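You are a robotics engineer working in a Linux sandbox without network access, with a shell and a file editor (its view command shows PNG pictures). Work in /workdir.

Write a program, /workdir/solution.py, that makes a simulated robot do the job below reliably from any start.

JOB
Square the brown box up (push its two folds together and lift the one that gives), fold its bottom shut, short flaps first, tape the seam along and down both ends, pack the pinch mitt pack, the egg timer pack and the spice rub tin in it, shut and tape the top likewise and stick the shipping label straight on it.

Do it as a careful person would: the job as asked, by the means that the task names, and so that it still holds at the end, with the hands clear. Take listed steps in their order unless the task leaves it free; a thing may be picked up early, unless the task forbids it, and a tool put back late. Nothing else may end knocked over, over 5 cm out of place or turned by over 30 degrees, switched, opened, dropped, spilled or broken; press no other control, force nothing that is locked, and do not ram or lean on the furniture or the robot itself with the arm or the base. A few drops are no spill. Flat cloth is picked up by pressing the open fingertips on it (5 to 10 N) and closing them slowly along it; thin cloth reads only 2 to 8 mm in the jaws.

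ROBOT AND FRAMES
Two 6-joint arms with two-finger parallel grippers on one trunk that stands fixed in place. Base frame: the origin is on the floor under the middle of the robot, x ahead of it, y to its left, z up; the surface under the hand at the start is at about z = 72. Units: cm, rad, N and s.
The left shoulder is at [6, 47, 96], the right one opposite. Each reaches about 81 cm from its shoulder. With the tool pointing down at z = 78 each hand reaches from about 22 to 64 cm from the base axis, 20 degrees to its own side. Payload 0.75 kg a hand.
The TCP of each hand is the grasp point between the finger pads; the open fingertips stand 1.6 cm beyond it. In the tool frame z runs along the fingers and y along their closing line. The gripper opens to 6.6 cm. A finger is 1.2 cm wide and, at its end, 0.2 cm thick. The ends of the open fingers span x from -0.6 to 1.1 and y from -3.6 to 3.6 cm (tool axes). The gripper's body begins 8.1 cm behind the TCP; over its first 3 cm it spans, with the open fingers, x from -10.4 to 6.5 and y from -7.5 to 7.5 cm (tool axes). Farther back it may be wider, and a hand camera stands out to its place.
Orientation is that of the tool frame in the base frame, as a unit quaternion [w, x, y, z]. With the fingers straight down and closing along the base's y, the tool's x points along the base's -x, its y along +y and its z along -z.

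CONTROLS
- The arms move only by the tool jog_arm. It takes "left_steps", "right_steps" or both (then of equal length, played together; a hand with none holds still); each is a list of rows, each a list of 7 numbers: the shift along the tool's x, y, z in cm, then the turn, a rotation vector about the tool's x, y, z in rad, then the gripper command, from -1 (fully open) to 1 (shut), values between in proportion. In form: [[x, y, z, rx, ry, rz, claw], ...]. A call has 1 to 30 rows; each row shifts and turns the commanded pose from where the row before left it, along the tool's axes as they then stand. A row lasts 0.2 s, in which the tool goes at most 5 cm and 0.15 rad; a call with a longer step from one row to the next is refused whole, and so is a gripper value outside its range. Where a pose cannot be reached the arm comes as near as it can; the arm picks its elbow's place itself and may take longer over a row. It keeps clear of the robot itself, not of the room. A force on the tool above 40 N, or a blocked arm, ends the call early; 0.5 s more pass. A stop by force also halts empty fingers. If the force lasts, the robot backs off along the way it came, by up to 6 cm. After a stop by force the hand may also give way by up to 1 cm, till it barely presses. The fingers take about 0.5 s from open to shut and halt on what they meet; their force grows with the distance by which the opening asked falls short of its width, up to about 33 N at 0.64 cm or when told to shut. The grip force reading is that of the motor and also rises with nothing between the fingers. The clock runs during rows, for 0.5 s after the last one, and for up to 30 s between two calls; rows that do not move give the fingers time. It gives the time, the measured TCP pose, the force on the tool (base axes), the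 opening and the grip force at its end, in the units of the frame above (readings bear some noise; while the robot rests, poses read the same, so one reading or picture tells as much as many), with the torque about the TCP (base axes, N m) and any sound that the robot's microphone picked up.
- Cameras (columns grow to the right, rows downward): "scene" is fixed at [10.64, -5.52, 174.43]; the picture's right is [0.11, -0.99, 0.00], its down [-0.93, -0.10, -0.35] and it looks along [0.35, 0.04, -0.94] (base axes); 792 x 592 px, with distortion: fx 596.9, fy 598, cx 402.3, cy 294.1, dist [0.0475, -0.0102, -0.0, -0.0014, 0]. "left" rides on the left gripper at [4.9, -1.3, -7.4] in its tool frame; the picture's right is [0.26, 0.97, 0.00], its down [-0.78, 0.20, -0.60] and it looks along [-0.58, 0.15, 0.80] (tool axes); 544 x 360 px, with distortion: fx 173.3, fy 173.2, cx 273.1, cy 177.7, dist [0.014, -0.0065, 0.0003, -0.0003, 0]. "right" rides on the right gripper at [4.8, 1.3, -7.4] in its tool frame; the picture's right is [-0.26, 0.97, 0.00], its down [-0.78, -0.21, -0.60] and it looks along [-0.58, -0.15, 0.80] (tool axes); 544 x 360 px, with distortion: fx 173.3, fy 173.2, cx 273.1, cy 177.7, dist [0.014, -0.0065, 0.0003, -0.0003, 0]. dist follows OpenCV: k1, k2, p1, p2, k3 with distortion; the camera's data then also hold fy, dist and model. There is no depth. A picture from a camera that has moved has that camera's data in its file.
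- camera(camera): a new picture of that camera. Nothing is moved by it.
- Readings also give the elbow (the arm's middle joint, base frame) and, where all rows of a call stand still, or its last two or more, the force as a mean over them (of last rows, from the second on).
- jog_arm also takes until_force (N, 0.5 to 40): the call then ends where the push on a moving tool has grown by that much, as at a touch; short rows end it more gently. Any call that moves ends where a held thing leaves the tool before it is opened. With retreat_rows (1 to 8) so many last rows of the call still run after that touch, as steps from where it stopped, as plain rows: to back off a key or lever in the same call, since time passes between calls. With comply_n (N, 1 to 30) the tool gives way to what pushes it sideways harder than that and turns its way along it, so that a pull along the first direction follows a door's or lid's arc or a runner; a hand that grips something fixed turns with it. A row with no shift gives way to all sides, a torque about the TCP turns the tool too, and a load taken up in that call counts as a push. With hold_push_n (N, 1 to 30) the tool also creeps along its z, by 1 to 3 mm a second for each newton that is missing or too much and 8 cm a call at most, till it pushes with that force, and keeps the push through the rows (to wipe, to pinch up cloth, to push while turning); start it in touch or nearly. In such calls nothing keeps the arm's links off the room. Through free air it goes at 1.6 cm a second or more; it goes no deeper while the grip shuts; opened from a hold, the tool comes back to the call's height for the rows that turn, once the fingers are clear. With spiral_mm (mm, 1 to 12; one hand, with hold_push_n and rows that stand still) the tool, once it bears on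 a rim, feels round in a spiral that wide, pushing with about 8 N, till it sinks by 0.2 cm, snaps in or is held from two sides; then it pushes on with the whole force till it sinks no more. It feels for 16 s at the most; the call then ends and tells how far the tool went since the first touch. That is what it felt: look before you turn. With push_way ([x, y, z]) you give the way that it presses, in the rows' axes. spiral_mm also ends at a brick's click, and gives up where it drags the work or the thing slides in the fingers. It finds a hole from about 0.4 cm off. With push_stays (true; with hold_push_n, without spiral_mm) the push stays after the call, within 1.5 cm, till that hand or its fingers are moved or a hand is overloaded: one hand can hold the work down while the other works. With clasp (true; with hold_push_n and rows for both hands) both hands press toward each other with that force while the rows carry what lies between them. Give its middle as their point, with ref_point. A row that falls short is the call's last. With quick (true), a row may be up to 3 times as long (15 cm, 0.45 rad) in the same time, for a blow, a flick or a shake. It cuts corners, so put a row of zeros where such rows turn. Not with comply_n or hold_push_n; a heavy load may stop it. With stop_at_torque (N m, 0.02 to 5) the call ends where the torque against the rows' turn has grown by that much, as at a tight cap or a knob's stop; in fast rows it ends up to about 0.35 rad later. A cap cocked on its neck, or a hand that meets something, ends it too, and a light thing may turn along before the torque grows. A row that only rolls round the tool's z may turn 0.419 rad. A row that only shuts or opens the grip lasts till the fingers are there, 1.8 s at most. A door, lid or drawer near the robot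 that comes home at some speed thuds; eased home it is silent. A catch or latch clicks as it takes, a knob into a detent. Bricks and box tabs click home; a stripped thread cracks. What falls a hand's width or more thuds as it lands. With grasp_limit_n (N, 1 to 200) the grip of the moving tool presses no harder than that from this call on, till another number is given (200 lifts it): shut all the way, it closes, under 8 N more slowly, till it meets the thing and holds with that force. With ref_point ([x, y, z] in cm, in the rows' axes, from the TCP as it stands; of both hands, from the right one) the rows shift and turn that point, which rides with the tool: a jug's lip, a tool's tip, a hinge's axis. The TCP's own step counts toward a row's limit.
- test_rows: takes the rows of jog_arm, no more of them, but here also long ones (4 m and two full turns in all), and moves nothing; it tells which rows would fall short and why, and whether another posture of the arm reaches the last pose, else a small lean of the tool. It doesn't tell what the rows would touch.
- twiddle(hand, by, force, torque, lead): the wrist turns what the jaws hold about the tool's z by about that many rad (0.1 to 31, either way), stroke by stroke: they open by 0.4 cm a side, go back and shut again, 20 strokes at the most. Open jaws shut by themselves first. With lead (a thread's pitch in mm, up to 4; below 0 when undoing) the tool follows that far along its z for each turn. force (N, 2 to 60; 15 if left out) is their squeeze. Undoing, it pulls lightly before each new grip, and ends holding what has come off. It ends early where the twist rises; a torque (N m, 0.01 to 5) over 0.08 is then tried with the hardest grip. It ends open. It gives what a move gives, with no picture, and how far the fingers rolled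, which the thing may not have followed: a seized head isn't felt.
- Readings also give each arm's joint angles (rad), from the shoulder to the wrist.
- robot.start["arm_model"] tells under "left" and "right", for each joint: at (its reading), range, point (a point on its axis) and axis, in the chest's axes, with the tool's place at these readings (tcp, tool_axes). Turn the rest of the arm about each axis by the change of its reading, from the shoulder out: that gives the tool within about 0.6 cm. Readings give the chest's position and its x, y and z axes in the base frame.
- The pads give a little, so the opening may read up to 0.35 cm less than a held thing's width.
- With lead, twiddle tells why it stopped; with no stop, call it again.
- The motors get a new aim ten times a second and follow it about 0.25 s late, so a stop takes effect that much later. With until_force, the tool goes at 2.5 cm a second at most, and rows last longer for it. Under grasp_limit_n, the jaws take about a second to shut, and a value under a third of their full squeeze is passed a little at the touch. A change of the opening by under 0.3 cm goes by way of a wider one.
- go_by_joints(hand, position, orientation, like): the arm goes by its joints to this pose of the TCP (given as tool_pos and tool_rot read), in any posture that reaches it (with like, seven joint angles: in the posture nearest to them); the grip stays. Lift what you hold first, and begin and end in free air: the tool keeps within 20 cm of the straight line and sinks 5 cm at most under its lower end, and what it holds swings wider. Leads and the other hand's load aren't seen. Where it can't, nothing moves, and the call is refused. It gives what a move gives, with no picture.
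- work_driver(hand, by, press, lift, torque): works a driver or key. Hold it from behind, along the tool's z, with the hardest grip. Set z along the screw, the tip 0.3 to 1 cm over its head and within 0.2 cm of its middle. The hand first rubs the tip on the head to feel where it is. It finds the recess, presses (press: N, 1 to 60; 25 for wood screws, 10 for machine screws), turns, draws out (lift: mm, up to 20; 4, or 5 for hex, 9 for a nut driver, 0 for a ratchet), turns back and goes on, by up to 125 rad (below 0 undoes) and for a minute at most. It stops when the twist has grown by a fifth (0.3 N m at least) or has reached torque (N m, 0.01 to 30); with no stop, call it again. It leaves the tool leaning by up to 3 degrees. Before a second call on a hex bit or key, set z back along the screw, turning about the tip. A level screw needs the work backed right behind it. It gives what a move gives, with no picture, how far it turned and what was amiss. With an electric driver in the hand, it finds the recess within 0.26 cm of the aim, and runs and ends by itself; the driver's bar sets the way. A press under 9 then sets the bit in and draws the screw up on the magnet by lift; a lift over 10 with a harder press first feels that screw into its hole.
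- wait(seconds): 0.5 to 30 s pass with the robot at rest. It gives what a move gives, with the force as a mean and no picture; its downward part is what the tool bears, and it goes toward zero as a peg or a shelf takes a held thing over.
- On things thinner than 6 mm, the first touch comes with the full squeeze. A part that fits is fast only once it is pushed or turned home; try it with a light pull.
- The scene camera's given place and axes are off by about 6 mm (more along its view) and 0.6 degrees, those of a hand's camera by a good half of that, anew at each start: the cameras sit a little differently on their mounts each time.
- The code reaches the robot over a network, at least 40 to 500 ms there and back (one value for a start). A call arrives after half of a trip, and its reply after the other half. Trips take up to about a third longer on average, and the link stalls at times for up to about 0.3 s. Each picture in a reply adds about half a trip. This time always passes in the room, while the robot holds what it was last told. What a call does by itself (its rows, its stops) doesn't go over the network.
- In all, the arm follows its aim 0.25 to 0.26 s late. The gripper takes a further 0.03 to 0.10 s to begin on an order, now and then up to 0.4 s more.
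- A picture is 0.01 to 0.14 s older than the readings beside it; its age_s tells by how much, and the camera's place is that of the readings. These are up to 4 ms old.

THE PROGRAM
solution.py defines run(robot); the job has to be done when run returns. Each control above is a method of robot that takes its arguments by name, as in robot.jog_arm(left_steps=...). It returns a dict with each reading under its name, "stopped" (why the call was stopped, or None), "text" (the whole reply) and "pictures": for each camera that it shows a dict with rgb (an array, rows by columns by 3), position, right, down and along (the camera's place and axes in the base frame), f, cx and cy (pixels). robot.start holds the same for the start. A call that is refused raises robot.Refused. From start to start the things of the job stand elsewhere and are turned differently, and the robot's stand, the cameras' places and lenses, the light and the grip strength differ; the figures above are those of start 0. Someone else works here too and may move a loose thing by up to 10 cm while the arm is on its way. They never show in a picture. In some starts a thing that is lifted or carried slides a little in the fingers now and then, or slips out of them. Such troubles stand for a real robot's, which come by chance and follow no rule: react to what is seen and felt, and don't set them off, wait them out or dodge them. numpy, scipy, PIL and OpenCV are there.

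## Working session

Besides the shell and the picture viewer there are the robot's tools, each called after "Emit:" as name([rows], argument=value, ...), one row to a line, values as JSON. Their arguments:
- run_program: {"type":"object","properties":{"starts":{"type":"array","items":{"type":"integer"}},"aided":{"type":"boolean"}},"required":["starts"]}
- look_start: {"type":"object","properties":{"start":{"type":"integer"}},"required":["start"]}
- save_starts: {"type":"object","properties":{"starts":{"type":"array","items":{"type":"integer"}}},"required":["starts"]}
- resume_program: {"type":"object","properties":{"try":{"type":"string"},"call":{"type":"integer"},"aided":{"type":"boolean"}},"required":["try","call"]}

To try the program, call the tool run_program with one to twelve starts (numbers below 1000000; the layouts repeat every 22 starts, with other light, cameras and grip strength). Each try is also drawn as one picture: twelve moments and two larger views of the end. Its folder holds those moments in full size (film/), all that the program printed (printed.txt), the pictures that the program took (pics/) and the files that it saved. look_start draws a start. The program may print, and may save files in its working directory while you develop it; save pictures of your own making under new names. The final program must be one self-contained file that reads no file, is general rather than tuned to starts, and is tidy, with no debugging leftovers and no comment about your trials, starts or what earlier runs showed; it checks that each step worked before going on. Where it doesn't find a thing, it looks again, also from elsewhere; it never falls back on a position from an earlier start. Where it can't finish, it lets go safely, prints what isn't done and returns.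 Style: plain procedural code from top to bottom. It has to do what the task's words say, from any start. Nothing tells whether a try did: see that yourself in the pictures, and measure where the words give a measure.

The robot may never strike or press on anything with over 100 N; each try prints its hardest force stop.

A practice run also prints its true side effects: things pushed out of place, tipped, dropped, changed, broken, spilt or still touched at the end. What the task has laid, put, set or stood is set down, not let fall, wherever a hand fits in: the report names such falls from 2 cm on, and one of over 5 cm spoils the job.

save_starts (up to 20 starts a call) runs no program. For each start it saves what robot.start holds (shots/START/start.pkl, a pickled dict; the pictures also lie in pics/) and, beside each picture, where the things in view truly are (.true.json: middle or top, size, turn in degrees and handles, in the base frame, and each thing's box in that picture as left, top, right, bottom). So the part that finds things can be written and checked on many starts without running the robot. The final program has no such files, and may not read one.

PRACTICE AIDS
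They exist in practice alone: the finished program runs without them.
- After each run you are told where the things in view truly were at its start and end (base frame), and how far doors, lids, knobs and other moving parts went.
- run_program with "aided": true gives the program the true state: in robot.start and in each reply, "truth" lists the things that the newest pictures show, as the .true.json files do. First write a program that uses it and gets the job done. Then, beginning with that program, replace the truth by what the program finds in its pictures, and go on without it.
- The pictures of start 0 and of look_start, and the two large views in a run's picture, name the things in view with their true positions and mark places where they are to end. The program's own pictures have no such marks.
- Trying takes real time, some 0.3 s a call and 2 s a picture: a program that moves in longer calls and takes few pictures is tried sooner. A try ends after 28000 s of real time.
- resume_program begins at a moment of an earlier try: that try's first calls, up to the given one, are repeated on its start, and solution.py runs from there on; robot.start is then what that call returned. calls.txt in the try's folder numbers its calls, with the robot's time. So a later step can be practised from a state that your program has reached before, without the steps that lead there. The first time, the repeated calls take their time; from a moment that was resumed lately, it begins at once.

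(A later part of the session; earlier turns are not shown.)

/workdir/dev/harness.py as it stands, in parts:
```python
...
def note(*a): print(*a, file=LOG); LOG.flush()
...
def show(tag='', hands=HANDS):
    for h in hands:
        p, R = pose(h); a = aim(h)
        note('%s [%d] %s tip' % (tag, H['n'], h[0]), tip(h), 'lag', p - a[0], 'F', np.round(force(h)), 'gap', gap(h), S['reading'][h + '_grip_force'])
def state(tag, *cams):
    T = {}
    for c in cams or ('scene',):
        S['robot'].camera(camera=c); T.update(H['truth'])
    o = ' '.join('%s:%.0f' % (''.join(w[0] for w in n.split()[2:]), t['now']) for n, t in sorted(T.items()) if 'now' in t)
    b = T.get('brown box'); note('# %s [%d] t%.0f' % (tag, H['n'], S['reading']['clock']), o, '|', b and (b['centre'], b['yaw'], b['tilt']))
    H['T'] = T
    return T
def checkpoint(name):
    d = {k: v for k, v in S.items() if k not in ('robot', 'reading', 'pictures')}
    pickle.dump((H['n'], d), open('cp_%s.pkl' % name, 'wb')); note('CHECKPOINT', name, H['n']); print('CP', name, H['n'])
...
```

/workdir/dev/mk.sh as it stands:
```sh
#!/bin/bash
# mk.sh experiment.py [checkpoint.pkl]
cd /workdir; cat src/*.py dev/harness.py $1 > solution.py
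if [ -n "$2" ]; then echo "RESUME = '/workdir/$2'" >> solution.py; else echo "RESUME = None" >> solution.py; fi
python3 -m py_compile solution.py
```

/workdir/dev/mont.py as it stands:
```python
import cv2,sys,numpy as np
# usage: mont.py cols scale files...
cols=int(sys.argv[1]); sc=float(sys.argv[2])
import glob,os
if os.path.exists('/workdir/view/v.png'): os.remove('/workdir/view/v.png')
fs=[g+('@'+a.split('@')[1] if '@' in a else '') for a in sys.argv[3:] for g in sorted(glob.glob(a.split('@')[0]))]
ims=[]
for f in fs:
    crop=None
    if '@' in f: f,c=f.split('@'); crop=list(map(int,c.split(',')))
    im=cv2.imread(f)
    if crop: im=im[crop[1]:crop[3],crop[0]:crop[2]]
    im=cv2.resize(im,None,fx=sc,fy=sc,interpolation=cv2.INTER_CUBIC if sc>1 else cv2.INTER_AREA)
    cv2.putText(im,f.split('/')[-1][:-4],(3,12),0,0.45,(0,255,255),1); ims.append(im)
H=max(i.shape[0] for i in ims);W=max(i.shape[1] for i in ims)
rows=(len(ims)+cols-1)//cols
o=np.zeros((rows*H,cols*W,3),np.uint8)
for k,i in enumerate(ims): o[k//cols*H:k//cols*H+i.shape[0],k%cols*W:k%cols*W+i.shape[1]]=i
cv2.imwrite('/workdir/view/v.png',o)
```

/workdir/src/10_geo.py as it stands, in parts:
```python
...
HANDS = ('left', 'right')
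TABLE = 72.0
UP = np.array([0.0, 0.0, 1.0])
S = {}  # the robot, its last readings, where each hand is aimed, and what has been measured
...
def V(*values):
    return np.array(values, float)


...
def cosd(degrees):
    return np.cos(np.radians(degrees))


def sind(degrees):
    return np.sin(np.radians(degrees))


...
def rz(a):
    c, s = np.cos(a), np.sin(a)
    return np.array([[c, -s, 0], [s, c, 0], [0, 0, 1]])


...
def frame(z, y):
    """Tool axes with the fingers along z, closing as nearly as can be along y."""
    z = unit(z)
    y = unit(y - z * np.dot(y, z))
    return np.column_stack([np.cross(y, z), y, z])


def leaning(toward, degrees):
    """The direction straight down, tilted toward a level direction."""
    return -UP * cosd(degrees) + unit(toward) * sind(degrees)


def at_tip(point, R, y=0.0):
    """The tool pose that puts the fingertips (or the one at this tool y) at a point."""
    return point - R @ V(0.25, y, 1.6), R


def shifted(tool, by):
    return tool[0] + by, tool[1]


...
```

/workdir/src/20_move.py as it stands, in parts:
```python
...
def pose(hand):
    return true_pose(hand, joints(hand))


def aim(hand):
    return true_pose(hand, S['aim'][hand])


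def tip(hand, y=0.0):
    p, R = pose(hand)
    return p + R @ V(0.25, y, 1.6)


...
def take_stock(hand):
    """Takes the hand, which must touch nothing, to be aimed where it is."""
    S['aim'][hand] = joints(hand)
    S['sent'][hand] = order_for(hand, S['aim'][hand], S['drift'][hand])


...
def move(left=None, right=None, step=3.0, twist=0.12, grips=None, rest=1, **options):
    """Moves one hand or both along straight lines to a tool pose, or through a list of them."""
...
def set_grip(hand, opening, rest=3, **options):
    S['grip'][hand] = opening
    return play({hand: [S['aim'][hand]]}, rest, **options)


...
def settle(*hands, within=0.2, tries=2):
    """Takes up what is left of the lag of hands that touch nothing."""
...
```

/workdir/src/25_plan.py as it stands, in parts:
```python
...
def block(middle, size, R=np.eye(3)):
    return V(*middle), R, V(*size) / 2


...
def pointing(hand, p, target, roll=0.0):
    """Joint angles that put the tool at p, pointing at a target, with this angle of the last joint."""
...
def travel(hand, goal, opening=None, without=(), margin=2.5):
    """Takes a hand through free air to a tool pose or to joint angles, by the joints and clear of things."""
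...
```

View /workdir/view/v.png

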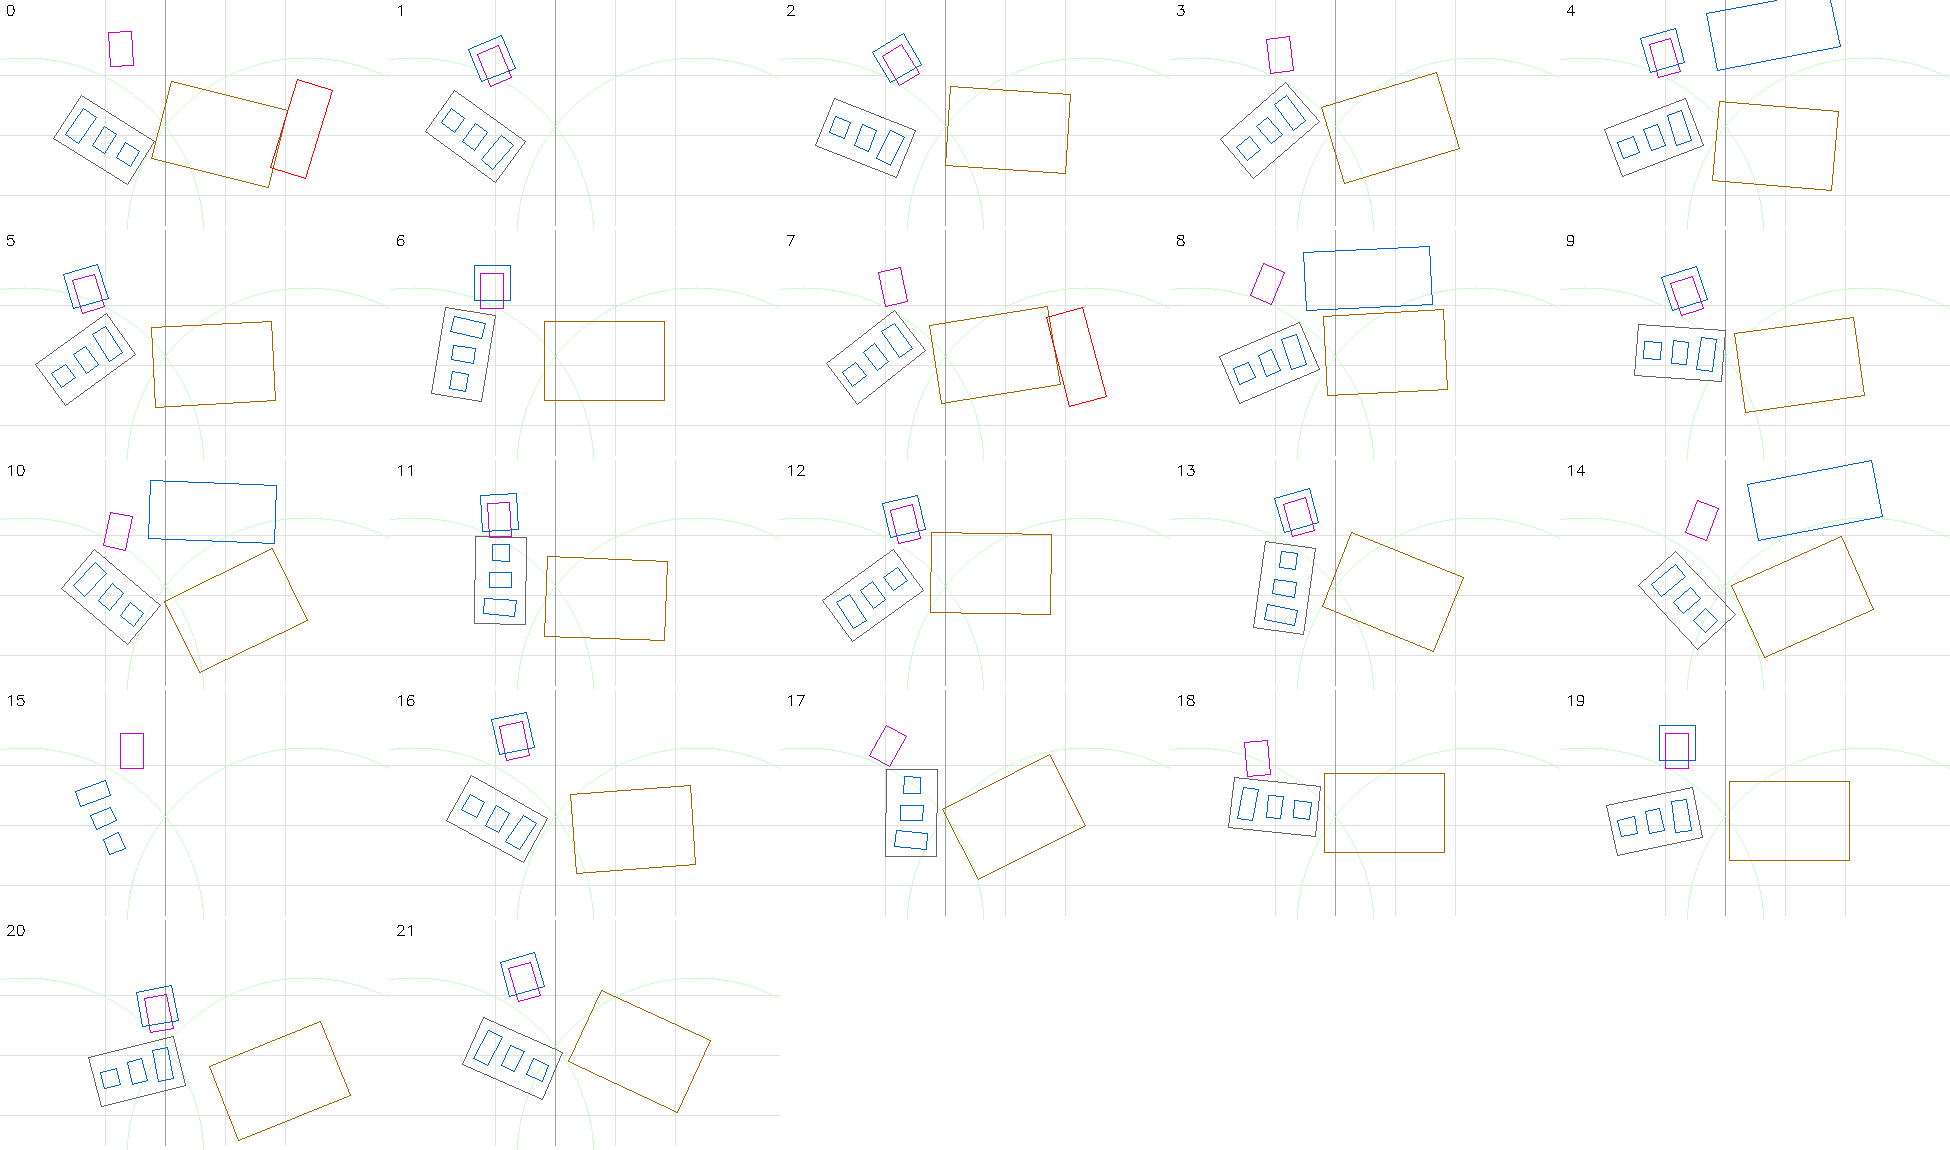

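```bash
cd /workdir
cat > dev/e6.py <<'EOF'
def square_try(o, ex):
    ey = np.cross(UP, ex)
    RL, RR = frame(leaning(ex, 19), np.cross(UP, ex)), frame(leaning(-ex, 27), np.cross(UP, -ex))
    L0 = o - ex * 13.5; R0 = o + ex * 29.5
    travel('right', at_tip(R0 + UP * 6, RR), 3.0); travel('left', at_tip(L0 + UP * 6, RL), 3.0); show('up')
    move(left=at_tip(L0 + UP * 1.5, RL), right=at_tip(R0 + UP * 1.5, RR), step=1.5); settle(*HANDS); show('low')
    move(left=at_tip(L0 - UP * 0.1, RL), right=at_tip(R0 - UP * 0.0, RR), step=0.4, rest=2); show('touch')
    zl, zr = [UP * (tip(h)[2] - TABLE + d) for h, d in zip(HANDS, (0.25, 0.4))]
    move(left=at_tip(L0 + zl, RL), right=at_tip(R0 + zr, RR), step=0.4, rest=2); show('hover')
    move(left=at_tip(o - ex * 12.4 + zl, RL), right=at_tip(o + ex * 28.2 + zr, RR), step=0.5); show('push'); state('push', 'scene', 'left', 'right')
    for d in (1, 2, 3):
        move(right=at_tip(o + ex * (28.2 - d) + zr + UP * (d - 1) * 0.7, RR), step=0.3); show('push%d' % d); state('push')
    hinge = o + ex * 12 + UP * 0.4
    move(right=at_tip(hinge + 14.5 * (ex * cosd(20) + UP * sind(20)), RR), step=0.5); show('20'); state('20')
    for a0, a1 in ((20, 40), (40, 70), (70, 85), (85, 100)):
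        move(right=[at_tip(hinge + 15.6 * (ex * cosd(a) + UP * sind(a)), RR) for a in np.arange(a0 + 5, a1 + 1, 5)], step=0.7); show('arc%d' % a1)
        state('arc%d' % a1)
        if a1 == 40:
            checkpoint('a40')
            move(left=at_tip(o - ex * 12.6 + zl + UP * 0.3, frame(leaning(ex, 50), np.cross(UP, ex)))); show('lean'); state('lean')
    checkpoint('open')
    move(right=shifted(aim('right'), ex * 3), step=1); state('back3')
    move(right=shifted(aim('right'), ex * 3), step=1); state('back6')
    move(right=shifted(aim('right'), ex * 8 + UP * 6), step=1); state('back')
    S['robot'].wait(seconds=10); state('wait')
def experiment():
    square_try(V(*S['flat'][:2], TABLE), rz(S['flat'][2])[:, 0])
EOF
dev/mk.sh dev/e6.py runs/010_start3/cp_survey.pkl
```

```text
(no output)
```

Emit:
resume_program(try="010_start3", call=26, aided=true)

```text
start 3: the program ran to its end; ended at 117 s after 37 calls; force stops 0; side effects: parcel left is still touched; picture: runs/015_start3/film.png
truly, at the start (base frame, cm): brown box middle [39.9, -10.8, 72.2], turned -73.0 degrees; pinch mitt pack middle [47.4, 15.0, 74.4], turned 37.0 degrees; brown box inside top [35.6, -12.2, 80.3], turned -73.0 degrees; egg timer pack middle [41.5, 21.8, 74.2], turned 41.0 degrees; spice rub tin middle [35.5, 28.8, 74.4], turned 41.0 degrees; shipping label middle [66.6, 18.4, 79.5], turned -83.0 degrees; brown box left bottom flap middle [30.3, -9.6, 72.8], turned to 0.0 degrees (shut 90.0, open 0.0); prize tray middle [41.5, 21.8, 72.4], turned 41.0 degrees; brown box left wall middle [38.7, -7.0, 72.8], turned to 2.0 degrees (shut 90.0, open 0.0); brown box front bottom flap middle [31.2, -13.6, 72.2], turned to 0.0 degrees (shut 90.0, open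 0.0); brown box left top flap middle [47.0, -4.4, 72.8], turned to 0.0 degrees (shut 90.0, open 0.0); brown box front top flap middle [48.6, -8.1, 72.2], turned to 0.0 degrees (shut 90.0, open 0.0); brown box back bottom flap middle [35.9, -28.8, 73.1], turned to 0.0 degrees (shut 90.0, open 0.0); brown box back wall middle [44.7, -26.1, 73.1], turned to 178.0 degrees (shut 90.0, open 0.0); brown box back top flap middle [53.4, -23.4, 73.1], turned to 0.0 degrees (shut 90.0, open 0.0); brown box right bottom flap middle [37.5, -32.5, 72.5], turned to -0.0 degrees (shut 90.0, open 0.0)
truly, at the end (base frame, cm): brown box middle [40.1, -10.1, 72.4], turned -73.0 degrees; pinch mitt pack middle [47.4, 15.0, 74.4], turned 37.0 degrees; brown box inside top [35.9, -11.6, 80.6], turned -73.0 degrees; egg timer pack middle [41.5, 21.8, 74.2], turned 41.0 degrees; spice rub tin middle [35.5, 28.8, 74.4], turned 41.0 degrees; shipping label middle [66.6, 18.4, 79.5], turned -83.0 degrees; brown box left wall middle [38.4, -4.8, 77.5], turned to 35.9 degrees (shut 90.0, open 0.0); brown box left top flap middle [46.8, -2.2, 77.5], turned to 0.0 degrees (shut 90.0, open 0.0); brown box left bottom flap middle [30.1, -7.4, 77.5], turned to 0.0 degrees (shut 90.0, open 0.0); brown box front top flap middle [48.8, -7.4, 72.4], turned to 0.0 degrees (shut 90.0, open 0.0); brown box front bottom flap middle [31.4, -12.8, 72.4], turned to 0.2 degrees (shut 90.0, open 0.0); brown box back wall middle [44.0, -22.6, 81.9], turned to 144.1 degrees (shut 90.0, open 0.0); brown box right wall middle [45.7, -27.9, 76.8], turned to 35.9 degrees (shut 90.0, open 0.0); brown box back bottom flap middle [35.3, -25.4, 81.9], turned to 0.0 degrees (shut 90.0, open 0.0); prize tray middle [41.5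, 21.8, 72.4], turned 41.0 degrees; brown box back top flap middle [52.7, -19.9, 81.9], turned to 0.0 degrees (shut 90.0, open 0.0)
truly, parts that move: brown box left bottom flap turns from 90 (shut) to 0 (open) degrees: 0 at the start, 0 to 0 on the way, 0 at the end; brown box left wall turns from 90 (shut) to 0 (open) degrees: 2 at the start, 2 to 98.2 on the way, 35.9 at the end; brown box front bottom flap turns from 90 (shut) to 0 (open) degrees: 0 at the start, 0 to 0.2 on the way, 0.2 at the end; brown box left top flap turns from 90 (shut) to 0 (open) degrees: 0 at the start, 0 to 0 on the way, 0 at the end; brown box front top flap turns from 90 (shut) to 0 (open) degrees: 0 at the start, 0 to 0.1 on the way, 0 at the end; brown box back bottom flap turns from 90 (shut) to 0 (open) degrees: 0 at the start, 0 to 0 on the way, 0 at the end; brown box back wall turns from 90 (shut) to 0 (open) degrees: 178 at the start, 81.8 to 178 on the way, 144.1 at the end; brown box back top flap turns from 90 (shut) to 0 (open) degrees: 0 at the start, 0 to 0 on the way, 0 at the end
CP a40 47
CP open 55
```

```bash
/workdir/dev/L
```

```text
runs/015_start3
up [28] l tip [35.63  2.24 78.26] lag [-0.27 -0.13  0.26] F [-5.  8.  5.] gap 3.0 0.0
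up [28] r tip [ 48.51 -39.2   77.79] lag [-0.22 -0.51 -0.21] F [-11.   0.   2.] gap 3.0 0.1
low [31] l tip [35.86  2.46 73.4 ] lag [-0.05  0.09 -0.1 ] F [-2.  2. -3.] gap 3.0 0.0
low [31] r tip [ 48.84 -38.46  73.39] lag [ 0.1   0.22 -0.11] F [-7.  4.  7.] gap 3.0 0.1
touch [32] l tip [35.88  2.38 72.1 ] lag [-0.03  0.02  0.2 ] F [-7. 10.  9.] gap 3.0 0.2
touch [32] r tip [ 49.05 -38.4   72.76] lag [0.31 0.28 0.76] F [-13.   2.  26.] gap 3.1 2.0
hover [33] l tip [35.89  2.33 72.35] lag [-0.02 -0.03 -0.  ] F [ 6. -8. -8.] gap 3.01 0.1
hover [33] r tip [ 48.76 -38.73  72.97] lag [ 0.01 -0.04 -0.18] F [13.  2. -5.] gap 2.99 0.0
push [34] l tip [36.38  1.38 72.22] lag [ 0.14  0.06 -0.14] F [-8. 10.  4.] gap 3.01 0.1
push [34] r tip [ 48.37 -38.11  72.87] lag [ 0.02 -0.65 -0.29] F [13. -1. -7.] gap 2.94 0.2
# push [37] t72 bbf:0 btf:0 bw:178 fbf:0 ftf:0 lbf:0 ltf:0 lw:2 rbf:-0 rtf:-0 rw:2 | ([39.9, -10.8, 72.2], -73.0, 0)
push1 [38] l tip [36.37  1.41 72.16] lag [ 0.13  0.1  -0.19] F [-5.  9.  4.] gap 3.01 0.0
push1 [38] r tip [ 48.13 -37.64  72.67] lag [ 0.07 -1.13 -0.48] F [14. -3. -8.] gap 2.94 0.1
# push [39] t75 bbf:0 bw:178 ftf:0 lbf:0 ltf:0 lw:2 rbf:-0 rtf:-0 rw:2 | ([39.8, -10.8, 72.2], -72.0, 0)
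push2 [40] l tip [36.38  1.42 72.14] lag [ 0.14  0.11 -0.21] F [-5.  8.  5.] gap 3.01 0.1
push2 [40] r tip [ 48.06 -37.64  73.41] lag [ 0.29 -2.09 -0.44] F [15. -6. -8.] gap 2.94 0.1
# push [41] t78 bbf:0 bw:178 ftf:0 lbf:0 ltf:0 lw:2 rbf:-0 rtf:-0 rw:2 | ([39.8, -10.8, 72.4], -73.0, 1)
push3 [42] l tip [36.38  1.45 72.14] lag [ 0.15  0.13 -0.21] F [-4.  8.  6.] gap 3.01 0.0
push3 [42] r tip [ 47.98 -37.59  74.15] lag [ 0.49 -2.99 -0.4 ] F [16. -7. -8.] gap 2.94 0.1
# push [43] t80 bbf:0 bw:178 ftf:0 lbf:0 ltf:0 lw:2 rbf:-0 rtf:-0 rw:2 | ([39.8, -10.7, 72.6], -73.0, 2)
20 [44] l tip [36.38  1.46 72.14] lag [ 0.14  0.14 -0.21] F [-4.  8.  5.] gap 3.01 0.1
20 [44] r tip [ 47.87 -37.38  76.99] lag [ 0.27 -2.37 -0.36] F [ 7. -5. -7.] gap 2.94 0.0
# 20 [45] t83 bw:178 fbf:-0 ftf:-0 lbf:0 ltf:0 lw:2 rbf:-0 rtf:-0 rw:2 | ([39.7, -10.7, 73.5], -73.0, 6)
arc40 [46] l tip [36.38  1.46 72.13] lag [ 0.14  0.14 -0.22] F [-4.  7.  6.] gap 3.01 0.3
arc40 [46] r tip [ 47.56 -36.41  82.13] lag [ 0.44 -3.   -0.29] F [10. -8. -5.] gap 2.94 0.1
# arc40 [47] t86 bbf:0 bw:178 fbf:-0 ftf:-0 lbf:0 ltf:0 lw:2 rbf:-0 rtf:-0 rw:2 | ([39.7, -10.5, 75.0], -73.0, 14)
CHECKPOINT a40 47
lean [48] l tip [36.4   2.08 72.31] lag [ 0.22  0.56 -0.33] F [-0.  3.  6.] gap 3.03 0.2
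lean [48] r tip [ 47.39 -35.97  82.17] lag [ 0.28 -2.56 -0.25] F [10. -6. -4.] gap 2.94 0.1
# lean [49] t89 bbf:0 btf:0 bw:178 ftf:-0 lbf:0 ltf:0 lw:2 rbf:-0 rtf:-0 rw:2 | ([39.5, -9.9, 75.4], -74.0, 13)
arc70 [50] l tip [36.61  2.22 72.3 ] lag [ 0.42  0.7  -0.33] F [-1.  4.  6.] gap 3.03 0.2
arc70 [50] r tip [ 45.06 -28.23  86.61] lag [-0.05 -1.14 -0.44] F [ 2. -3. -7.] gap 2.94 0.1
# arc70 [51] t93 bbf:0 btf:0 bw:113 ftf:0 lbf:0 ltf:0 lw:67 rbf:-0 rtf:-0 rw:67 | ([40.0, -10.1, 72.5], -73.0, 1)
arc85 [52] l tip [36.61  2.22 72.31] lag [ 0.42  0.7  -0.33] F [0. 4. 5.] gap 3.03 0.2
arc85 [52] r tip [ 43.95 -24.38  87.94] lag [ 0.01 -1.09  0.01] F [ 1. -3.  0.] gap 3.03 1.0
# arc85 [53] t95 bbf:0 btf:0 bw:98 fbf:-0 ftf:0 lbf:0 ltf:0 lw:82 rbf:-0 rtf:-0 rw:82 | ([40.1, -10.1, 72.5], -73.0, 2)
arc100 [54] l tip [36.62  2.23 72.29] lag [ 0.44  0.71 -0.34] F [-0.  4.  4.] gap 3.0 0.0
arc100 [54] r tip [ 42.67 -20.19  88.17] lag [-0.07 -0.81  0.4 ] F [-9. -9. 14.] gap 3.08 1.8
# arc100 [55] t98 bbf:0 btf:0 bw:82 ftf:0 lbf:0 ltf:0 lw:98 rbf:-0 rtf:-0 rw:98 | ([40.1, -10.1, 72.6], -73.0, 2)
CHECKPOINT open 55
# back3 [57] t100 bbf:0 btf:0 bw:92 fbf:0 ftf:0 lbf:0 ltf:0 lw:88 rbf:-0 rtf:-0 rw:88 | ([40.1, -10.1, 72.5], -73.0, 2)
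# back6 [59] t102 bbf:0 btf:0 bw:103 fbf:0 ftf:0 lbf:0 ltf:0 lw:77 rbf:-0 rtf:-0 rw:77 | ([40.1, -10.1, 72.5], -73.0, 2)
# back [61] t106 bbf:0 btf:0 bw:144 fbf:0 ftf:0 lbf:0 ltf:0 lw:36 rw:36 | ([40.1, -10.1, 72.4], -73.0, 1)
# wait [63] t106 bbf:0 btf:0 bw:144 fbf:0 ftf:0 lbf:0 ltf:0 lw:36 rw:36 | ([40.1, -10.1, 72.4], -73.0, 1)
```

```bash
cd /workdir && tail -12 runs/015_start3/calls.txt | cut -c1-150; cat > dev/e7.py <<'EOF'
def experiment():
    o, ex = V(*S['flat'][:2], TABLE), rz(S['flat'][2])[:, 0]; ey = np.cross(UP, ex)
    RR = aim('right')[1]; hinge = o + ex * 11.4 + UP * 0.4
    def arc(a0, a1, r=15.8, R=None):
        move(right=[at_tip(hinge + r * (ex * cosd(a) + UP * sind(a)), RR if R is None else R) for a in np.linspace(a0, a1, int(abs(a1 - a0) / 5) + 1)], step=0.8); show('arc%d' % a1, ['right']); state('arc%d' % a1)
    for i in range(2): S['reading'] = S['robot'].wait(seconds=30)
    state('held')
    arc(100, 70, 16.3); arc(70, 45, 16.6); arc(45, 20, 17.5); S['reading'] = S['robot'].wait(seconds=10); state('free')
EOF
dev/mk.sh dev/e7.py runs/015_start3/cp_open.pkl
```

```text
52 95.3 s jog_arm
53 95.6 s camera
54 98.0 s jog_arm
55 98.3 s camera
56 100.0 s jog_arm
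57 100.3 s camera
58 102.1 s jog_arm
59 102.4 s camera
60 105.6 s jog_arm
61 105.9 s camera
62 116.9 s wait
63 117.2 s camera
```

Emit:
resume_program(try="015_start3", call=55, aided=true)

```text
start 3: the program ran to its end; ended at 183 s after 11 calls; force stops 0; side effects: none; picture: runs/016_start3/film.png
truly, at the start (base frame, cm): brown box middle [39.9, -10.8, 72.2], turned -73.0 degrees; pinch mitt pack middle [47.4, 15.0, 74.4], turned 37.0 degrees; brown box inside top [35.6, -12.2, 80.3], turned -73.0 degrees; egg timer pack middle [41.5, 21.8, 74.2], turned 41.0 degrees; spice rub tin middle [35.5, 28.8, 74.4], turned 41.0 degrees; shipping label middle [66.6, 18.4, 79.5], turned -83.0 degrees; brown box left bottom flap middle [30.3, -9.6, 72.8], turned to 0.0 degrees (shut 90.0, open 0.0); prize tray middle [41.5, 21.8, 72.4], turned 41.0 degrees; brown box left wall middle [38.7, -7.0, 72.8], turned to 2.0 degrees (shut 90.0, open 0.0); brown box front bottom flap middle [31.2, -13.6, 72.2], turned to 0.0 degrees (shut 90.0, open 0.0); brown box left top flap middle [47.0, -4.4, 72.8], turned to 0.0 degrees (shut 90.0, open 0.0); brown box front top flap middle [48.6, -8.1, 72.2], turned to 0.0 degrees (shut 90.0, open 0.0); brown box back bottom flap middle [35.9, -28.8, 73.1], turned to 0.0 degrees (shut 90.0, open 0.0); brown box back wall middle [44.7, -26.1, 73.1], turned to 178.0 degrees (shut 90.0, open 0.0); brown box back top flap middle [53.4, -23.4, 73.1], turned to 0.0 degrees (shut 90.0, open 0.0); brown box right bottom flap middle [37.5, -32.5, 72.5], turned to -0.0 degrees (shut 90.0, open 0.0)
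truly, at the end (base frame, cm): brown box middle [40.1, -10.4, 72.2], turned -73.0 degrees; pinch mitt pack middle [47.4, 15.0, 74.4], turned 37.0 degrees; egg timer pack middle [41.5, 21.8, 74.2], turned 41.0 degrees; spice rub tin middle [35.5, 28.8, 74.4], turned 41.0 degrees; shipping label middle [66.6, 18.4, 79.5], turned -83.0 degrees; brown box left wall middle [38.3, -4.5, 77.8], turned to 41.5 degrees (shut 90.0, open 0.0); brown box right wall middle [45.5, -27.7, 77.5], turned to 41.5 degrees (shut 90.0, open 0.0); brown box left top flap middle [46.6, -1.9, 77.8], turned to 0.0 degrees (shut 90.0, open 0.0); brown box left bottom flap middle [29.9, -7.2, 77.8], turned to 0.0 degrees (shut 90.0, open 0.0); red tape gun middle [42.2, -50.3, 74.9], turned -7.0 degrees; brown box right bottom flap middle [37.1, -30.3, 77.5], turned to -0.0 degrees (shut 90.0, open 0.0); brown box right top flap middle [53.8, -25.1, 77.5], turned to -0.0 degrees (shut 90.0, open 0.0); brown box front top flap middle [48.8, -7.7, 72.2], turned to 0.0 degrees (shut 90.0, open 0.0); brown box front bottom flap middle [31.4, -13.1, 72.2], turned to 0.5 degrees (shut 90.0, open 0.0); brown box back wall middle [43.7, -21.8, 83.2], turned to 138.5 degrees (shut 90.0, open 0.0); brown box back bottom flap middle [34.9, -24.6, 83.2], turned to 0.0 degrees (shut 90.0, open 0.0)
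truly, parts that move: brown box left bottom flap turns from 90 (shut) to 0 (open) degrees: 0 at the start, 0 to 0 on the way, 0 at the end; brown box left wall turns from 90 (shut) to 0 (open) degrees: 2 at the start, 2 to 99.3 on the way, 41.5 at the end; brown box front bottom flap turns from 90 (shut) to 0 (open) degrees: 0 at the start, 0 to 0.5 on the way, 0.5 at the end; brown box left top flap turns from 90 (shut) to 0 (open) degrees: 0 at the start, 0 to 0 on the way, 0 at the end; brown box front top flap turns from 90 (shut) to 0 (open) degrees: 0 at the start, 0 to 0 on the way, 0 at the end; brown box back bottom flap turns from 90 (shut) to 0 (open) degrees: 0 at the start, 0 to 0 on the way, 0 at the end; brown box back wall turns from 90 (shut) to 0 (open) degrees: 178 at the start, 80.7 to 178 on the way, 138.5 at the end; brown box back top flap turns from 90 (shut) to 0 (open) degrees: 0 at the start, 0 to 0 on the way, 0 at the end
```

```bash
/workdir/dev/L
```

```text
runs/016_start3
# held [58] t160 bbf:0 btf:0 bw:81 ftf:0 lbf:0 ltf:0 lw:99 rbf:-0 rtf:-0 rw:99 | ([40.3, -10.3, 72.6], -72.0, 2)
arc70 [59] r tip [ 44.56 -27.54  87.4 ] lag [-0.45 -0.8  -0.32] F [-3. -1.  4.] gap 3.03 0.8
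# arc70 [60] t164 bbf:0 btf:0 bw:111 ftf:0 lbf:0 ltf:0 lw:69 rbf:-0 rtf:-0 rw:69 | ([40.1, -10.2, 72.4], -73.0, 1)
arc45 [61] r tip [ 46.06 -33.31  83.39] lag [-0.75 -0.68 -0.74] F [-11.  -1.   2.] gap 3.01 0.1
# arc45 [62] t168 bbf:0 btf:0 bw:138 ftf:0 lbf:0 ltf:0 lw:42 rbf:-0 rtf:-0 rw:42 | ([40.1, -10.4, 72.2], -73.0, 0)
arc20 [63] r tip [ 47.92 -37.55  77.83] lag [-0.31 -0.43 -0.55] F [-12.   0.   5.] gap 3.01 0.0
# arc20 [64] t172 bbf:0 bw:138 fbf:0 ftf:0 lbf:0 ltf:0 lw:42 rbf:-0 rw:42 | ([40.1, -10.4, 72.2], -73.0, 0)
# free [66] t183 bbf:0 bw:138 fbf:0 ftf:0 lbf:0 ltf:0 lw:42 rbf:-0 rw:42 | ([40.1, -10.4, 72.2], -73.0, 0)
```

```bash
cd /workdir && cat > dev/e7.py <<'EOF'
def experiment():
    o, ex = V(*S['flat'][:2], TABLE), rz(S['flat'][2])[:, 0]; ey = np.cross(UP, ex)
    RR = aim('right')[1]; hinge = o + ex * 11.4 + UP * 0.4
    def arc(a0, a1, r=15.8, R=None):
        move(right=[at_tip(hinge + r * (ex * cosd(a) + UP * sind(a)), RR if R is None else R) for a in np.linspace(a0, a1, int(abs(a1 - a0) / 5) + 1)], step=0.8); show('arc%d' % a1, ['right']); state('arc%d' % a1)
    state('a', 'scene', 'right')
    move(left=[shifted(aim('left'), -ex * 3 + UP * 5), shifted(aim('left'), -ex * 18 + UP * 10)], step=1.5); state('left away')
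    arc(100, 120, 15.6); arc(120, 135, 15.6); arc(135, 150, 15.6); state('b', 'scene', 'right')
    arc(150, 120, 16.2); arc(120, 90, 16.6); arc(90, 60, 17.5); arc(60, 40, 17.5); S['reading'] = S['robot'].wait(seconds=10); state('free')
EOF
dev/mk.sh dev/e7.py runs/015_start3/cp_open.pkl
```

```text
(no output)
```

Emit:
resume_program(try="015_start3", call=55, aided=true)

```text
start 3: the program ran to its end; ended at 142 s after 22 calls; force stops 1, the hardest at 40 N; side effects: none; picture: runs/017_start3/film.png
truly, at the start (base frame, cm): brown box middle [39.9, -10.8, 72.2], turned -73.0 degrees; pinch mitt pack middle [47.4, 15.0, 74.4], turned 37.0 degrees; brown box inside top [35.6, -12.2, 80.3], turned -73.0 degrees; egg timer pack middle [41.5, 21.8, 74.2], turned 41.0 degrees; spice rub tin middle [35.5, 28.8, 74.4], turned 41.0 degrees; shipping label middle [66.6, 18.4, 79.5], turned -83.0 degrees; brown box left bottom flap middle [30.3, -9.6, 72.8], turned to 0.0 degrees (shut 90.0, open 0.0); prize tray middle [41.5, 21.8, 72.4], turned 41.0 degrees; brown box left wall middle [38.7, -7.0, 72.8], turned to 2.0 degrees (shut 90.0, open 0.0); brown box front bottom flap middle [31.2, -13.6, 72.2], turned to 0.0 degrees (shut 90.0, open 0.0); brown box left top flap middle [47.0, -4.4, 72.8], turned to 0.0 degrees (shut 90.0, open 0.0); brown box front top flap middle [48.6, -8.1, 72.2], turned to 0.0 degrees (shut 90.0, open 0.0); brown box back bottom flap middle [35.9, -28.8, 73.1], turned to 0.0 degrees (shut 90.0, open 0.0); brown box back wall middle [44.7, -26.1, 73.1], turned to 178.0 degrees (shut 90.0, open 0.0); brown box back top flap middle [53.4, -23.4, 73.1], turned to 0.0 degrees (shut 90.0, open 0.0); brown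 box right bottom flap middle [37.5, -32.5, 72.5], turned to -0.0 degrees (shut 90.0, open 0.0)
truly, at the end (base frame, cm): brown box middle [40.6, -6.5, 72.2], turned -76.0 degrees; shipping label middle [66.6, 18.4, 79.5], turned -83.0 degrees; brown box left wall middle [37.7, 5.5, 80.4], turned to 91.4 degrees (shut 90.0, open 0.0); brown box left bottom flap middle [29.2, 3.5, 80.4], turned to 0.0 degrees (shut 90.0, open 0.0); prize tray middle [41.4, 23.9, 72.4], turned 43.0 degrees; brown box right wall middle [43.4, -18.2, 80.4], turned to 91.4 degrees (shut 90.0, open 0.0); red tape gun middle [42.2, -50.3, 74.9], turned -7.0 degrees; brown box right bottom flap middle [34.9, -20.2, 80.4], turned to -0.0 degrees (shut 90.0, open 0.0); brown box left top flap middle [46.3, 7.5, 80.4], turned to 1.3 degrees (shut 90.0, open 0.0); brown box right top flap middle [51.9, -16.1, 80.4], turned to -0.0 degrees (shut 90.0, open 0.0); brown box back wall middle [40.5, -6.1, 88.5], turned to 88.6 degrees (shut 90.0, open 0.0); brown box back bottom flap middle [31.7, -8.3, 88.5], turned to 0.0 degrees (shut 90.0, open 0.0); brown box back top flap middle [49.4, -4.0, 88.6], turned to -0.3 degrees (shut 90.0, open 0.0); brown box front bottom flap middle [31.8, -8.7, 72.2], turned to 0.9 degrees (shut 90.0, open 0.0); brown box front top flap middle [49.5, -4.4, 72.2], turned to 0.0 degrees (shut 90.0, open 0.0); label feeder middle [69.2, 18.7, 75.7], turned -83.0 degrees
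truly, parts that move: brown box left bottom flap turns from 90 (shut) to 0 (open) degrees: 0 at the start, 0 to 0 on the way, 0 at the end; brown box left wall turns from 90 (shut) to 0 (open) degrees: 2 at the start, 2 to 135 on the way, 91.4 at the end; brown box front bottom flap turns from 90 (shut) to 0 (open) degrees: 0 at the start, 0 to 0.9 on the way, 0.9 at the end; brown box left top flap turns from 90 (shut) to 0 (open) degrees: 0 at the start, 0 to 2.4 on the way, 1.3 at the end; brown box front top flap turns from 90 (shut) to 0 (open) degrees: 0 at the start, 0 to 0 on the way, 0 at the end; brown box back bottom flap turns from 90 (shut) to 0 (open) degrees: 0 at the start, 0 to 0 on the way, 0 at the end; brown box back wall turns from 90 (shut) to 0 (open) degrees: 178 at the start, 45 to 178 on the way, 88.6 at the end; brown box back top flap turns from 90 (shut) to 0 (open) degrees: 0 at the start, -0.3 to 0 on the way, -0.3 at the end
```

```bash
/workdir/dev/L
```

```text
runs/017_start3
# a [57] t98 bbf:0 btf:0 bw:82 fbf:0 ftf:0 lbf:0 ltf:0 lw:98 rbf:-0 rtf:-0 rw:98 | ([40.0, -10.1, 72.6], -73.0, 2)
# left away [59] t103 bbf:0 btf:0 bw:81 fbf:0 ftf:0 lbf:0 ltf:0 lw:99 rbf:-0 rtf:-0 rw:99 | ([40.0, -10.2, 72.2], -73.0, 0)
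arc120 [60] r tip [ 40.57 -14.78  85.52] lag [-0.43 -0.81 -0.39] F [-9. -7.  3.] gap 2.97 0.0
# arc120 [61] t106 bbf:0 btf:0 bw:59 fbf:0 ftf:0 lbf:0 ltf:0 lw:121 rbf:-0 rtf:-0 rw:121 | ([39.9, -10.1, 72.2], -73.0, 0)
arc135 [62] r tip [ 39.62 -11.84  82.99] lag [-0.43 -0.95 -0.44] F [-10.  -9.   6.] gap 2.96 0.0
# arc135 [63] t109 bbf:0 btf:0 bw:45 fbf:0 ftf:0 lbf:0 ltf:0 lw:135 rbf:-0 rtf:-0 rw:135 | ([40.0, -9.9, 72.2], -72.0, 0)
   call 64 ['stopped in row 8 (right hand): the force on the tool passed its limit at 40 N (the readings are from after the stop); the commanded pose is now the measured 
arc150 [64] r tip [40.84 -9.5  82.97] lag [0. 0. 0.] F [-2. -1. -2.] gap 3.39 0.1
# arc150 [65] t112 bbf:0 btf:-0 bw:45 fbf:0 ftf:0 lbf:0 ltf:2 lw:135 rbf:-0 rtf:-0 rw:135 | ([41.0, -7.5, 72.2], -74.0, 0)
# b [67] t112 bbf:0 btf:-0 bw:45 fbf:0 ftf:0 lbf:0 ltf:2 lw:135 rbf:-0 rtf:-0 rw:135 | ([41.1, -7.5, 72.2], -74.0, 0)
arc120 [68] r tip [ 40.76 -13.74  86.18] lag [-0.16 -0.05 -0.25] F [13.  8. -5.] gap 3.02 0.0
# arc120 [69] t118 bbf:0 btf:-0 bw:68 fbf:1 ftf:0 lbf:0 ltf:1 lw:112 rbf:-0 rtf:-0 rw:112 | ([40.6, -6.6, 72.2], -76.0, 0)
arc90 [70] r tip [ 43.17 -21.47  88.73] lag [-0.16 -0.07 -0.27] F [13.  6. -4.] gap 3.02 0.0
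# arc90 [71] t122 bbf:0 btf:-0 bw:89 fbf:1 ftf:0 lbf:0 ltf:1 lw:91 rbf:-0 rtf:-0 rw:91 | ([40.6, -6.5, 72.2], -76.0, 0)
arc60 [72] r tip [ 45.75 -29.85  87.45] lag [-0.19 -0.09 -0.11] F [1. 0. 2.] gap 3.02 0.1
# arc60 [73] t126 bbf:0 btf:-0 bw:89 fbf:1 ftf:0 lbf:0 ltf:1 lw:91 rbf:-0 rtf:-0 rw:91 | ([40.6, -6.5, 72.2], -76.0, 0)
arc40 [74] r tip [ 46.83 -34.2   83.2 ] lag [-0.47  0.01 -0.45] F [-9.  0.  3.] gap 3.02 0.0
# arc40 [75] t130 bbf:0 btf:-0 bw:89 fbf:1 ftf:0 lbf:0 ltf:1 lw:91 rbf:-0 rtf:-0 rw:91 | ([40.6, -6.5, 72.2], -76.0, 0)
# free [77] t141 bbf:0 btf:-0 bw:89 fbf:1 ftf:0 lbf:0 ltf:1 lw:91 rbf:-0 rtf:-0 rw:91 | ([40.6, -6.5, 72.2], -76.0, 0)
```

```bash
cd /workdir
cat > dev/e8.py <<'EOF'
def experiment():
    for h in HANDS: S['drift'][h] = np.zeros(6); take_stock(h)
    S['room']['box'] = [block((40.6, -6.5, 80), (26, 27, 17), rz(np.radians(-76)))]
    S['room']['gun'] = [block((42.2, -50.3, 75), (31, 13, 6))]
    move(right=shifted(aim('right'), UP * 8 + V(0, -3, 0)))
    g = V(42.2, -50.3, 74.9); G = rz(np.radians(-7))
    for p, t, roll in (((45, -50, 86), (45, -50, 72), 0), ((55, -54, 83), (54, -54, 72), 0), ((55, -45, 80), (54, -54, 74), 0), ((52, -63, 79), (53, -54, 74), 0), ((33, -50, 84), (34, -51, 72), 0), ((33, -60, 79), (36, -51, 74), 0)):
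        travel('right', pointing('right', V(*p), V(*t), roll), 6.6, without=('leaflet',)); state('g', 'right'); note(H['truth'].get('red tape gun'))
EOF
dev/mk.sh dev/e8.py runs/015_start3/cp_open.pkl
```

```text
(no output)
```

Emit:
resume_program(try="017_start3", call=77, aided=true)

```text
start 3: the program ran to its end; ended at 154 s after 7 calls; force stops 1, the hardest at 40 N; side effects: none; picture: runs/018_start3/film.png
truly, at the start (base frame, cm): brown box middle [39.9, -10.8, 72.2], turned -73.0 degrees; pinch mitt pack middle [47.4, 15.0, 74.4], turned 37.0 degrees; brown box inside top [35.6, -12.2, 80.3], turned -73.0 degrees; egg timer pack middle [41.5, 21.8, 74.2], turned 41.0 degrees; spice rub tin middle [35.5, 28.8, 74.4], turned 41.0 degrees; shipping label middle [66.6, 18.4, 79.5], turned -83.0 degrees; brown box left bottom flap middle [30.3, -9.6, 72.8], turned to 0.0 degrees (shut 90.0, open 0.0); prize tray middle [41.5, 21.8, 72.4], turned 41.0 degrees; brown box left wall middle [38.7, -7.0, 72.8], turned to 2.0 degrees (shut 90.0, open 0.0); brown box front bottom flap middle [31.2, -13.6, 72.2], turned to 0.0 degrees (shut 90.0, open 0.0); brown box left top flap middle [47.0, -4.4, 72.8], turned to 0.0 degrees (shut 90.0, open 0.0); brown box front top flap middle [48.6, -8.1, 72.2], turned to 0.0 degrees (shut 90.0, open 0.0); brown box back bottom flap middle [35.9, -28.8, 73.1], turned to 0.0 degrees (shut 90.0, open 0.0); brown box back wall middle [44.7, -26.1, 73.1], turned to 178.0 degrees (shut 90.0, open 0.0); brown box back top flap middle [53.4, -23.4, 73.1], turned to 0.0 degrees (shut 90.0, open 0.0); brown box right bottom flap middle [37.5, -32.5, 72.5], turned to -0.0 degrees (shut 90.0, open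 0.0)
truly, at the end (base frame, cm): brown box middle [40.6, -6.5, 72.2], turned -76.0 degrees; shipping label middle [66.6, 18.4, 79.5], turned -83.0 degrees; red tape gun middle [42.2, -50.3, 74.9], turned -7.0 degrees; brown box left wall middle [37.7, 5.5, 80.4], turned to 91.4 degrees (shut 90.0, open 0.0); prize tray middle [41.4, 23.9, 72.4], turned 43.0 degrees; brown box left bottom flap middle [29.2, 3.5, 80.4], turned to 0.0 degrees (shut 90.0, open 0.0); brown box left top flap middle [46.3, 7.5, 80.4], turned to 1.3 degrees (shut 90.0, open 0.0); brown box back wall middle [40.5, -6.1, 88.5], turned to 88.6 degrees (shut 90.0, open 0.0); brown box back bottom flap middle [31.7, -8.3, 88.5], turned to 0.0 degrees (shut 90.0, open 0.0); brown box right wall middle [43.4, -18.2, 80.4], turned to 91.4 degrees (shut 90.0, open 0.0); brown box right top flap middle [51.9, -16.1, 80.4], turned to -0.0 degrees (shut 90.0, open 0.0); brown box back top flap middle [49.4, -4.0, 88.6], turned to -0.3 degrees (shut 90.0, open 0.0); brown box front bottom flap middle [31.8, -8.7, 72.2], turned to 0.9 degrees (shut 90.0, open 0.0); brown box right bottom flap middle [34.9, -20.2, 80.4], turned to -0.0 degrees (shut 90.0, open 0.0); brown box front top flap middle [49.5, -4.4, 72.2], turned to 0.0 degrees (shut 90.0, open 0.0); label feeder middle [69.2, 18.7, 75.7], turned -83.0 degrees
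truly, parts that move: brown box left bottom flap turns from 90 (shut) to 0 (open) degrees: 0 at the start, 0 to 0 on the way, 0 at the end; brown box left wall turns from 90 (shut) to 0 (open) degrees: 2 at the start, 2 to 135 on the way, 91.4 at the end; brown box front bottom flap turns from 90 (shut) to 0 (open) degrees: 0 at the start, 0 to 0.9 on the way, 0.9 at the end; brown box left top flap turns from 90 (shut) to 0 (open) degrees: 0 at the start, 0 to 2.4 on the way, 1.3 at the end; brown box front top flap turns from 90 (shut) to 0 (open) degrees: 0 at the start, 0 to 0 on the way, 0 at the end; brown box back bottom flap turns from 90 (shut) to 0 (open) degrees: 0 at the start, 0 to 0 on the way, 0 at the end; brown box back wall turns from 90 (shut) to 0 (open) degrees: 178 at the start, 45 to 178 on the way, 88.6 at the end; brown box back top flap turns from 90 (shut) to 0 (open) degrees: 0 at the start, -0.3 to 0 on the way, -0.3 at the end
76, in experiment
    travel('right', pointing('right', V(*p), V(*t), roll), 6.6, without=('leaflet',)); state('g', 'right'); note(H['truth'].get('red tape gun'))
    ~~~~~~^^^^^^^^^^^^^^^^^^^^^^^^^^^^^^^^^^^^^^^^^^^^^^^^^^^^^^^^^^^^^^^^^^^^^^^^^^^
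  File "solution.py", line 421, in travel
    end = min(goals, key=lambda q: np.abs(q - start).sum() + abs(q[3]))
  File "solution.py", line 421, in <lambda>
    end = min(goals, key=lambda q: np.abs(q - start).sum() + abs(q[3]))
                                          ~~^~~~~~~
TypeError: unsupported operand type(s) for -: 'NoneType' and 'float'
```

```bash
cd /workdir; dev/L 220 | tail -3; R=$(ls -d runs/* | tail -1); python3 dev/mont.py 3 1.2 "$R/*_right.png"
```

```text
                                          ~~^~~~~~~
TypeError: unsupported operand type(s) for -: 'NoneType' and 'float'
```

```bash
cd /workdir && cat > dev/e8.py <<'EOF'
def experiment():
    for h in HANDS: S['drift'][h] = np.zeros(6); take_stock(h)
    S['room']['box'] = [block((40.6, -6.5, 80), (26, 27, 17), rz(np.radians(-76)))]
    S['room']['gun'] = [block((42.2, -50.3, 75), (31, 13, 6))]
    move(right=shifted(aim('right'), UP * 8 + V(0, -3, 0)))
    g = V(42.2, -50.3, 74.9); G = rz(np.radians(-7))
    for p, t, roll in (((45, -50, 86), (45, -50, 72), 0), ((55, -54, 82), (55, -54, 72), 0), ((52, -43, 80), (55, -52, 74), 0), ((50, -60, 80), (54, -55, 74), 0), ((33, -50, 84), (34, -51, 72), 0), ((33, -58, 80), (36, -52, 74), 0)):
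        q = pointing('right', V(*p), V(*t), roll)
        if q is None: note('no', p); continue
        travel('right', q, 6.6, without=('leaflet',)); state('g', 'right'); note(H['truth'].get('red tape gun'))
    R = frame(-UP, G[:, 1]); p = g + G @ V(-7.5, -1.7, -0.3)
    travel('right', (p + UP * 7, R), 6.6); move(right=(p, R), step=1.5); settle('right'); state('at', 'right'); checkpoint('atgun')
    set_grip('right', 0); show('grip', ['right']); state('at', 'right'); note(H['truth'].get('red tape gun'))
    move(right=(p + UP * 12, R), step=1.5); show('lift', ['right']); state('up', 'right', 'scene'); note(H['T'].get('red tape gun'), aim('right')[1], pose('right')[1])
    move(right=(p + UP * 8, R), step=1.5); show('down', ['right']); note(S['reading']['right_wrist_torque'])
    checkpoint('gun')
EOF
dev/mk.sh dev/e8.py runs/015_start3/cp_open.pkl
```

```text
(no output)
```

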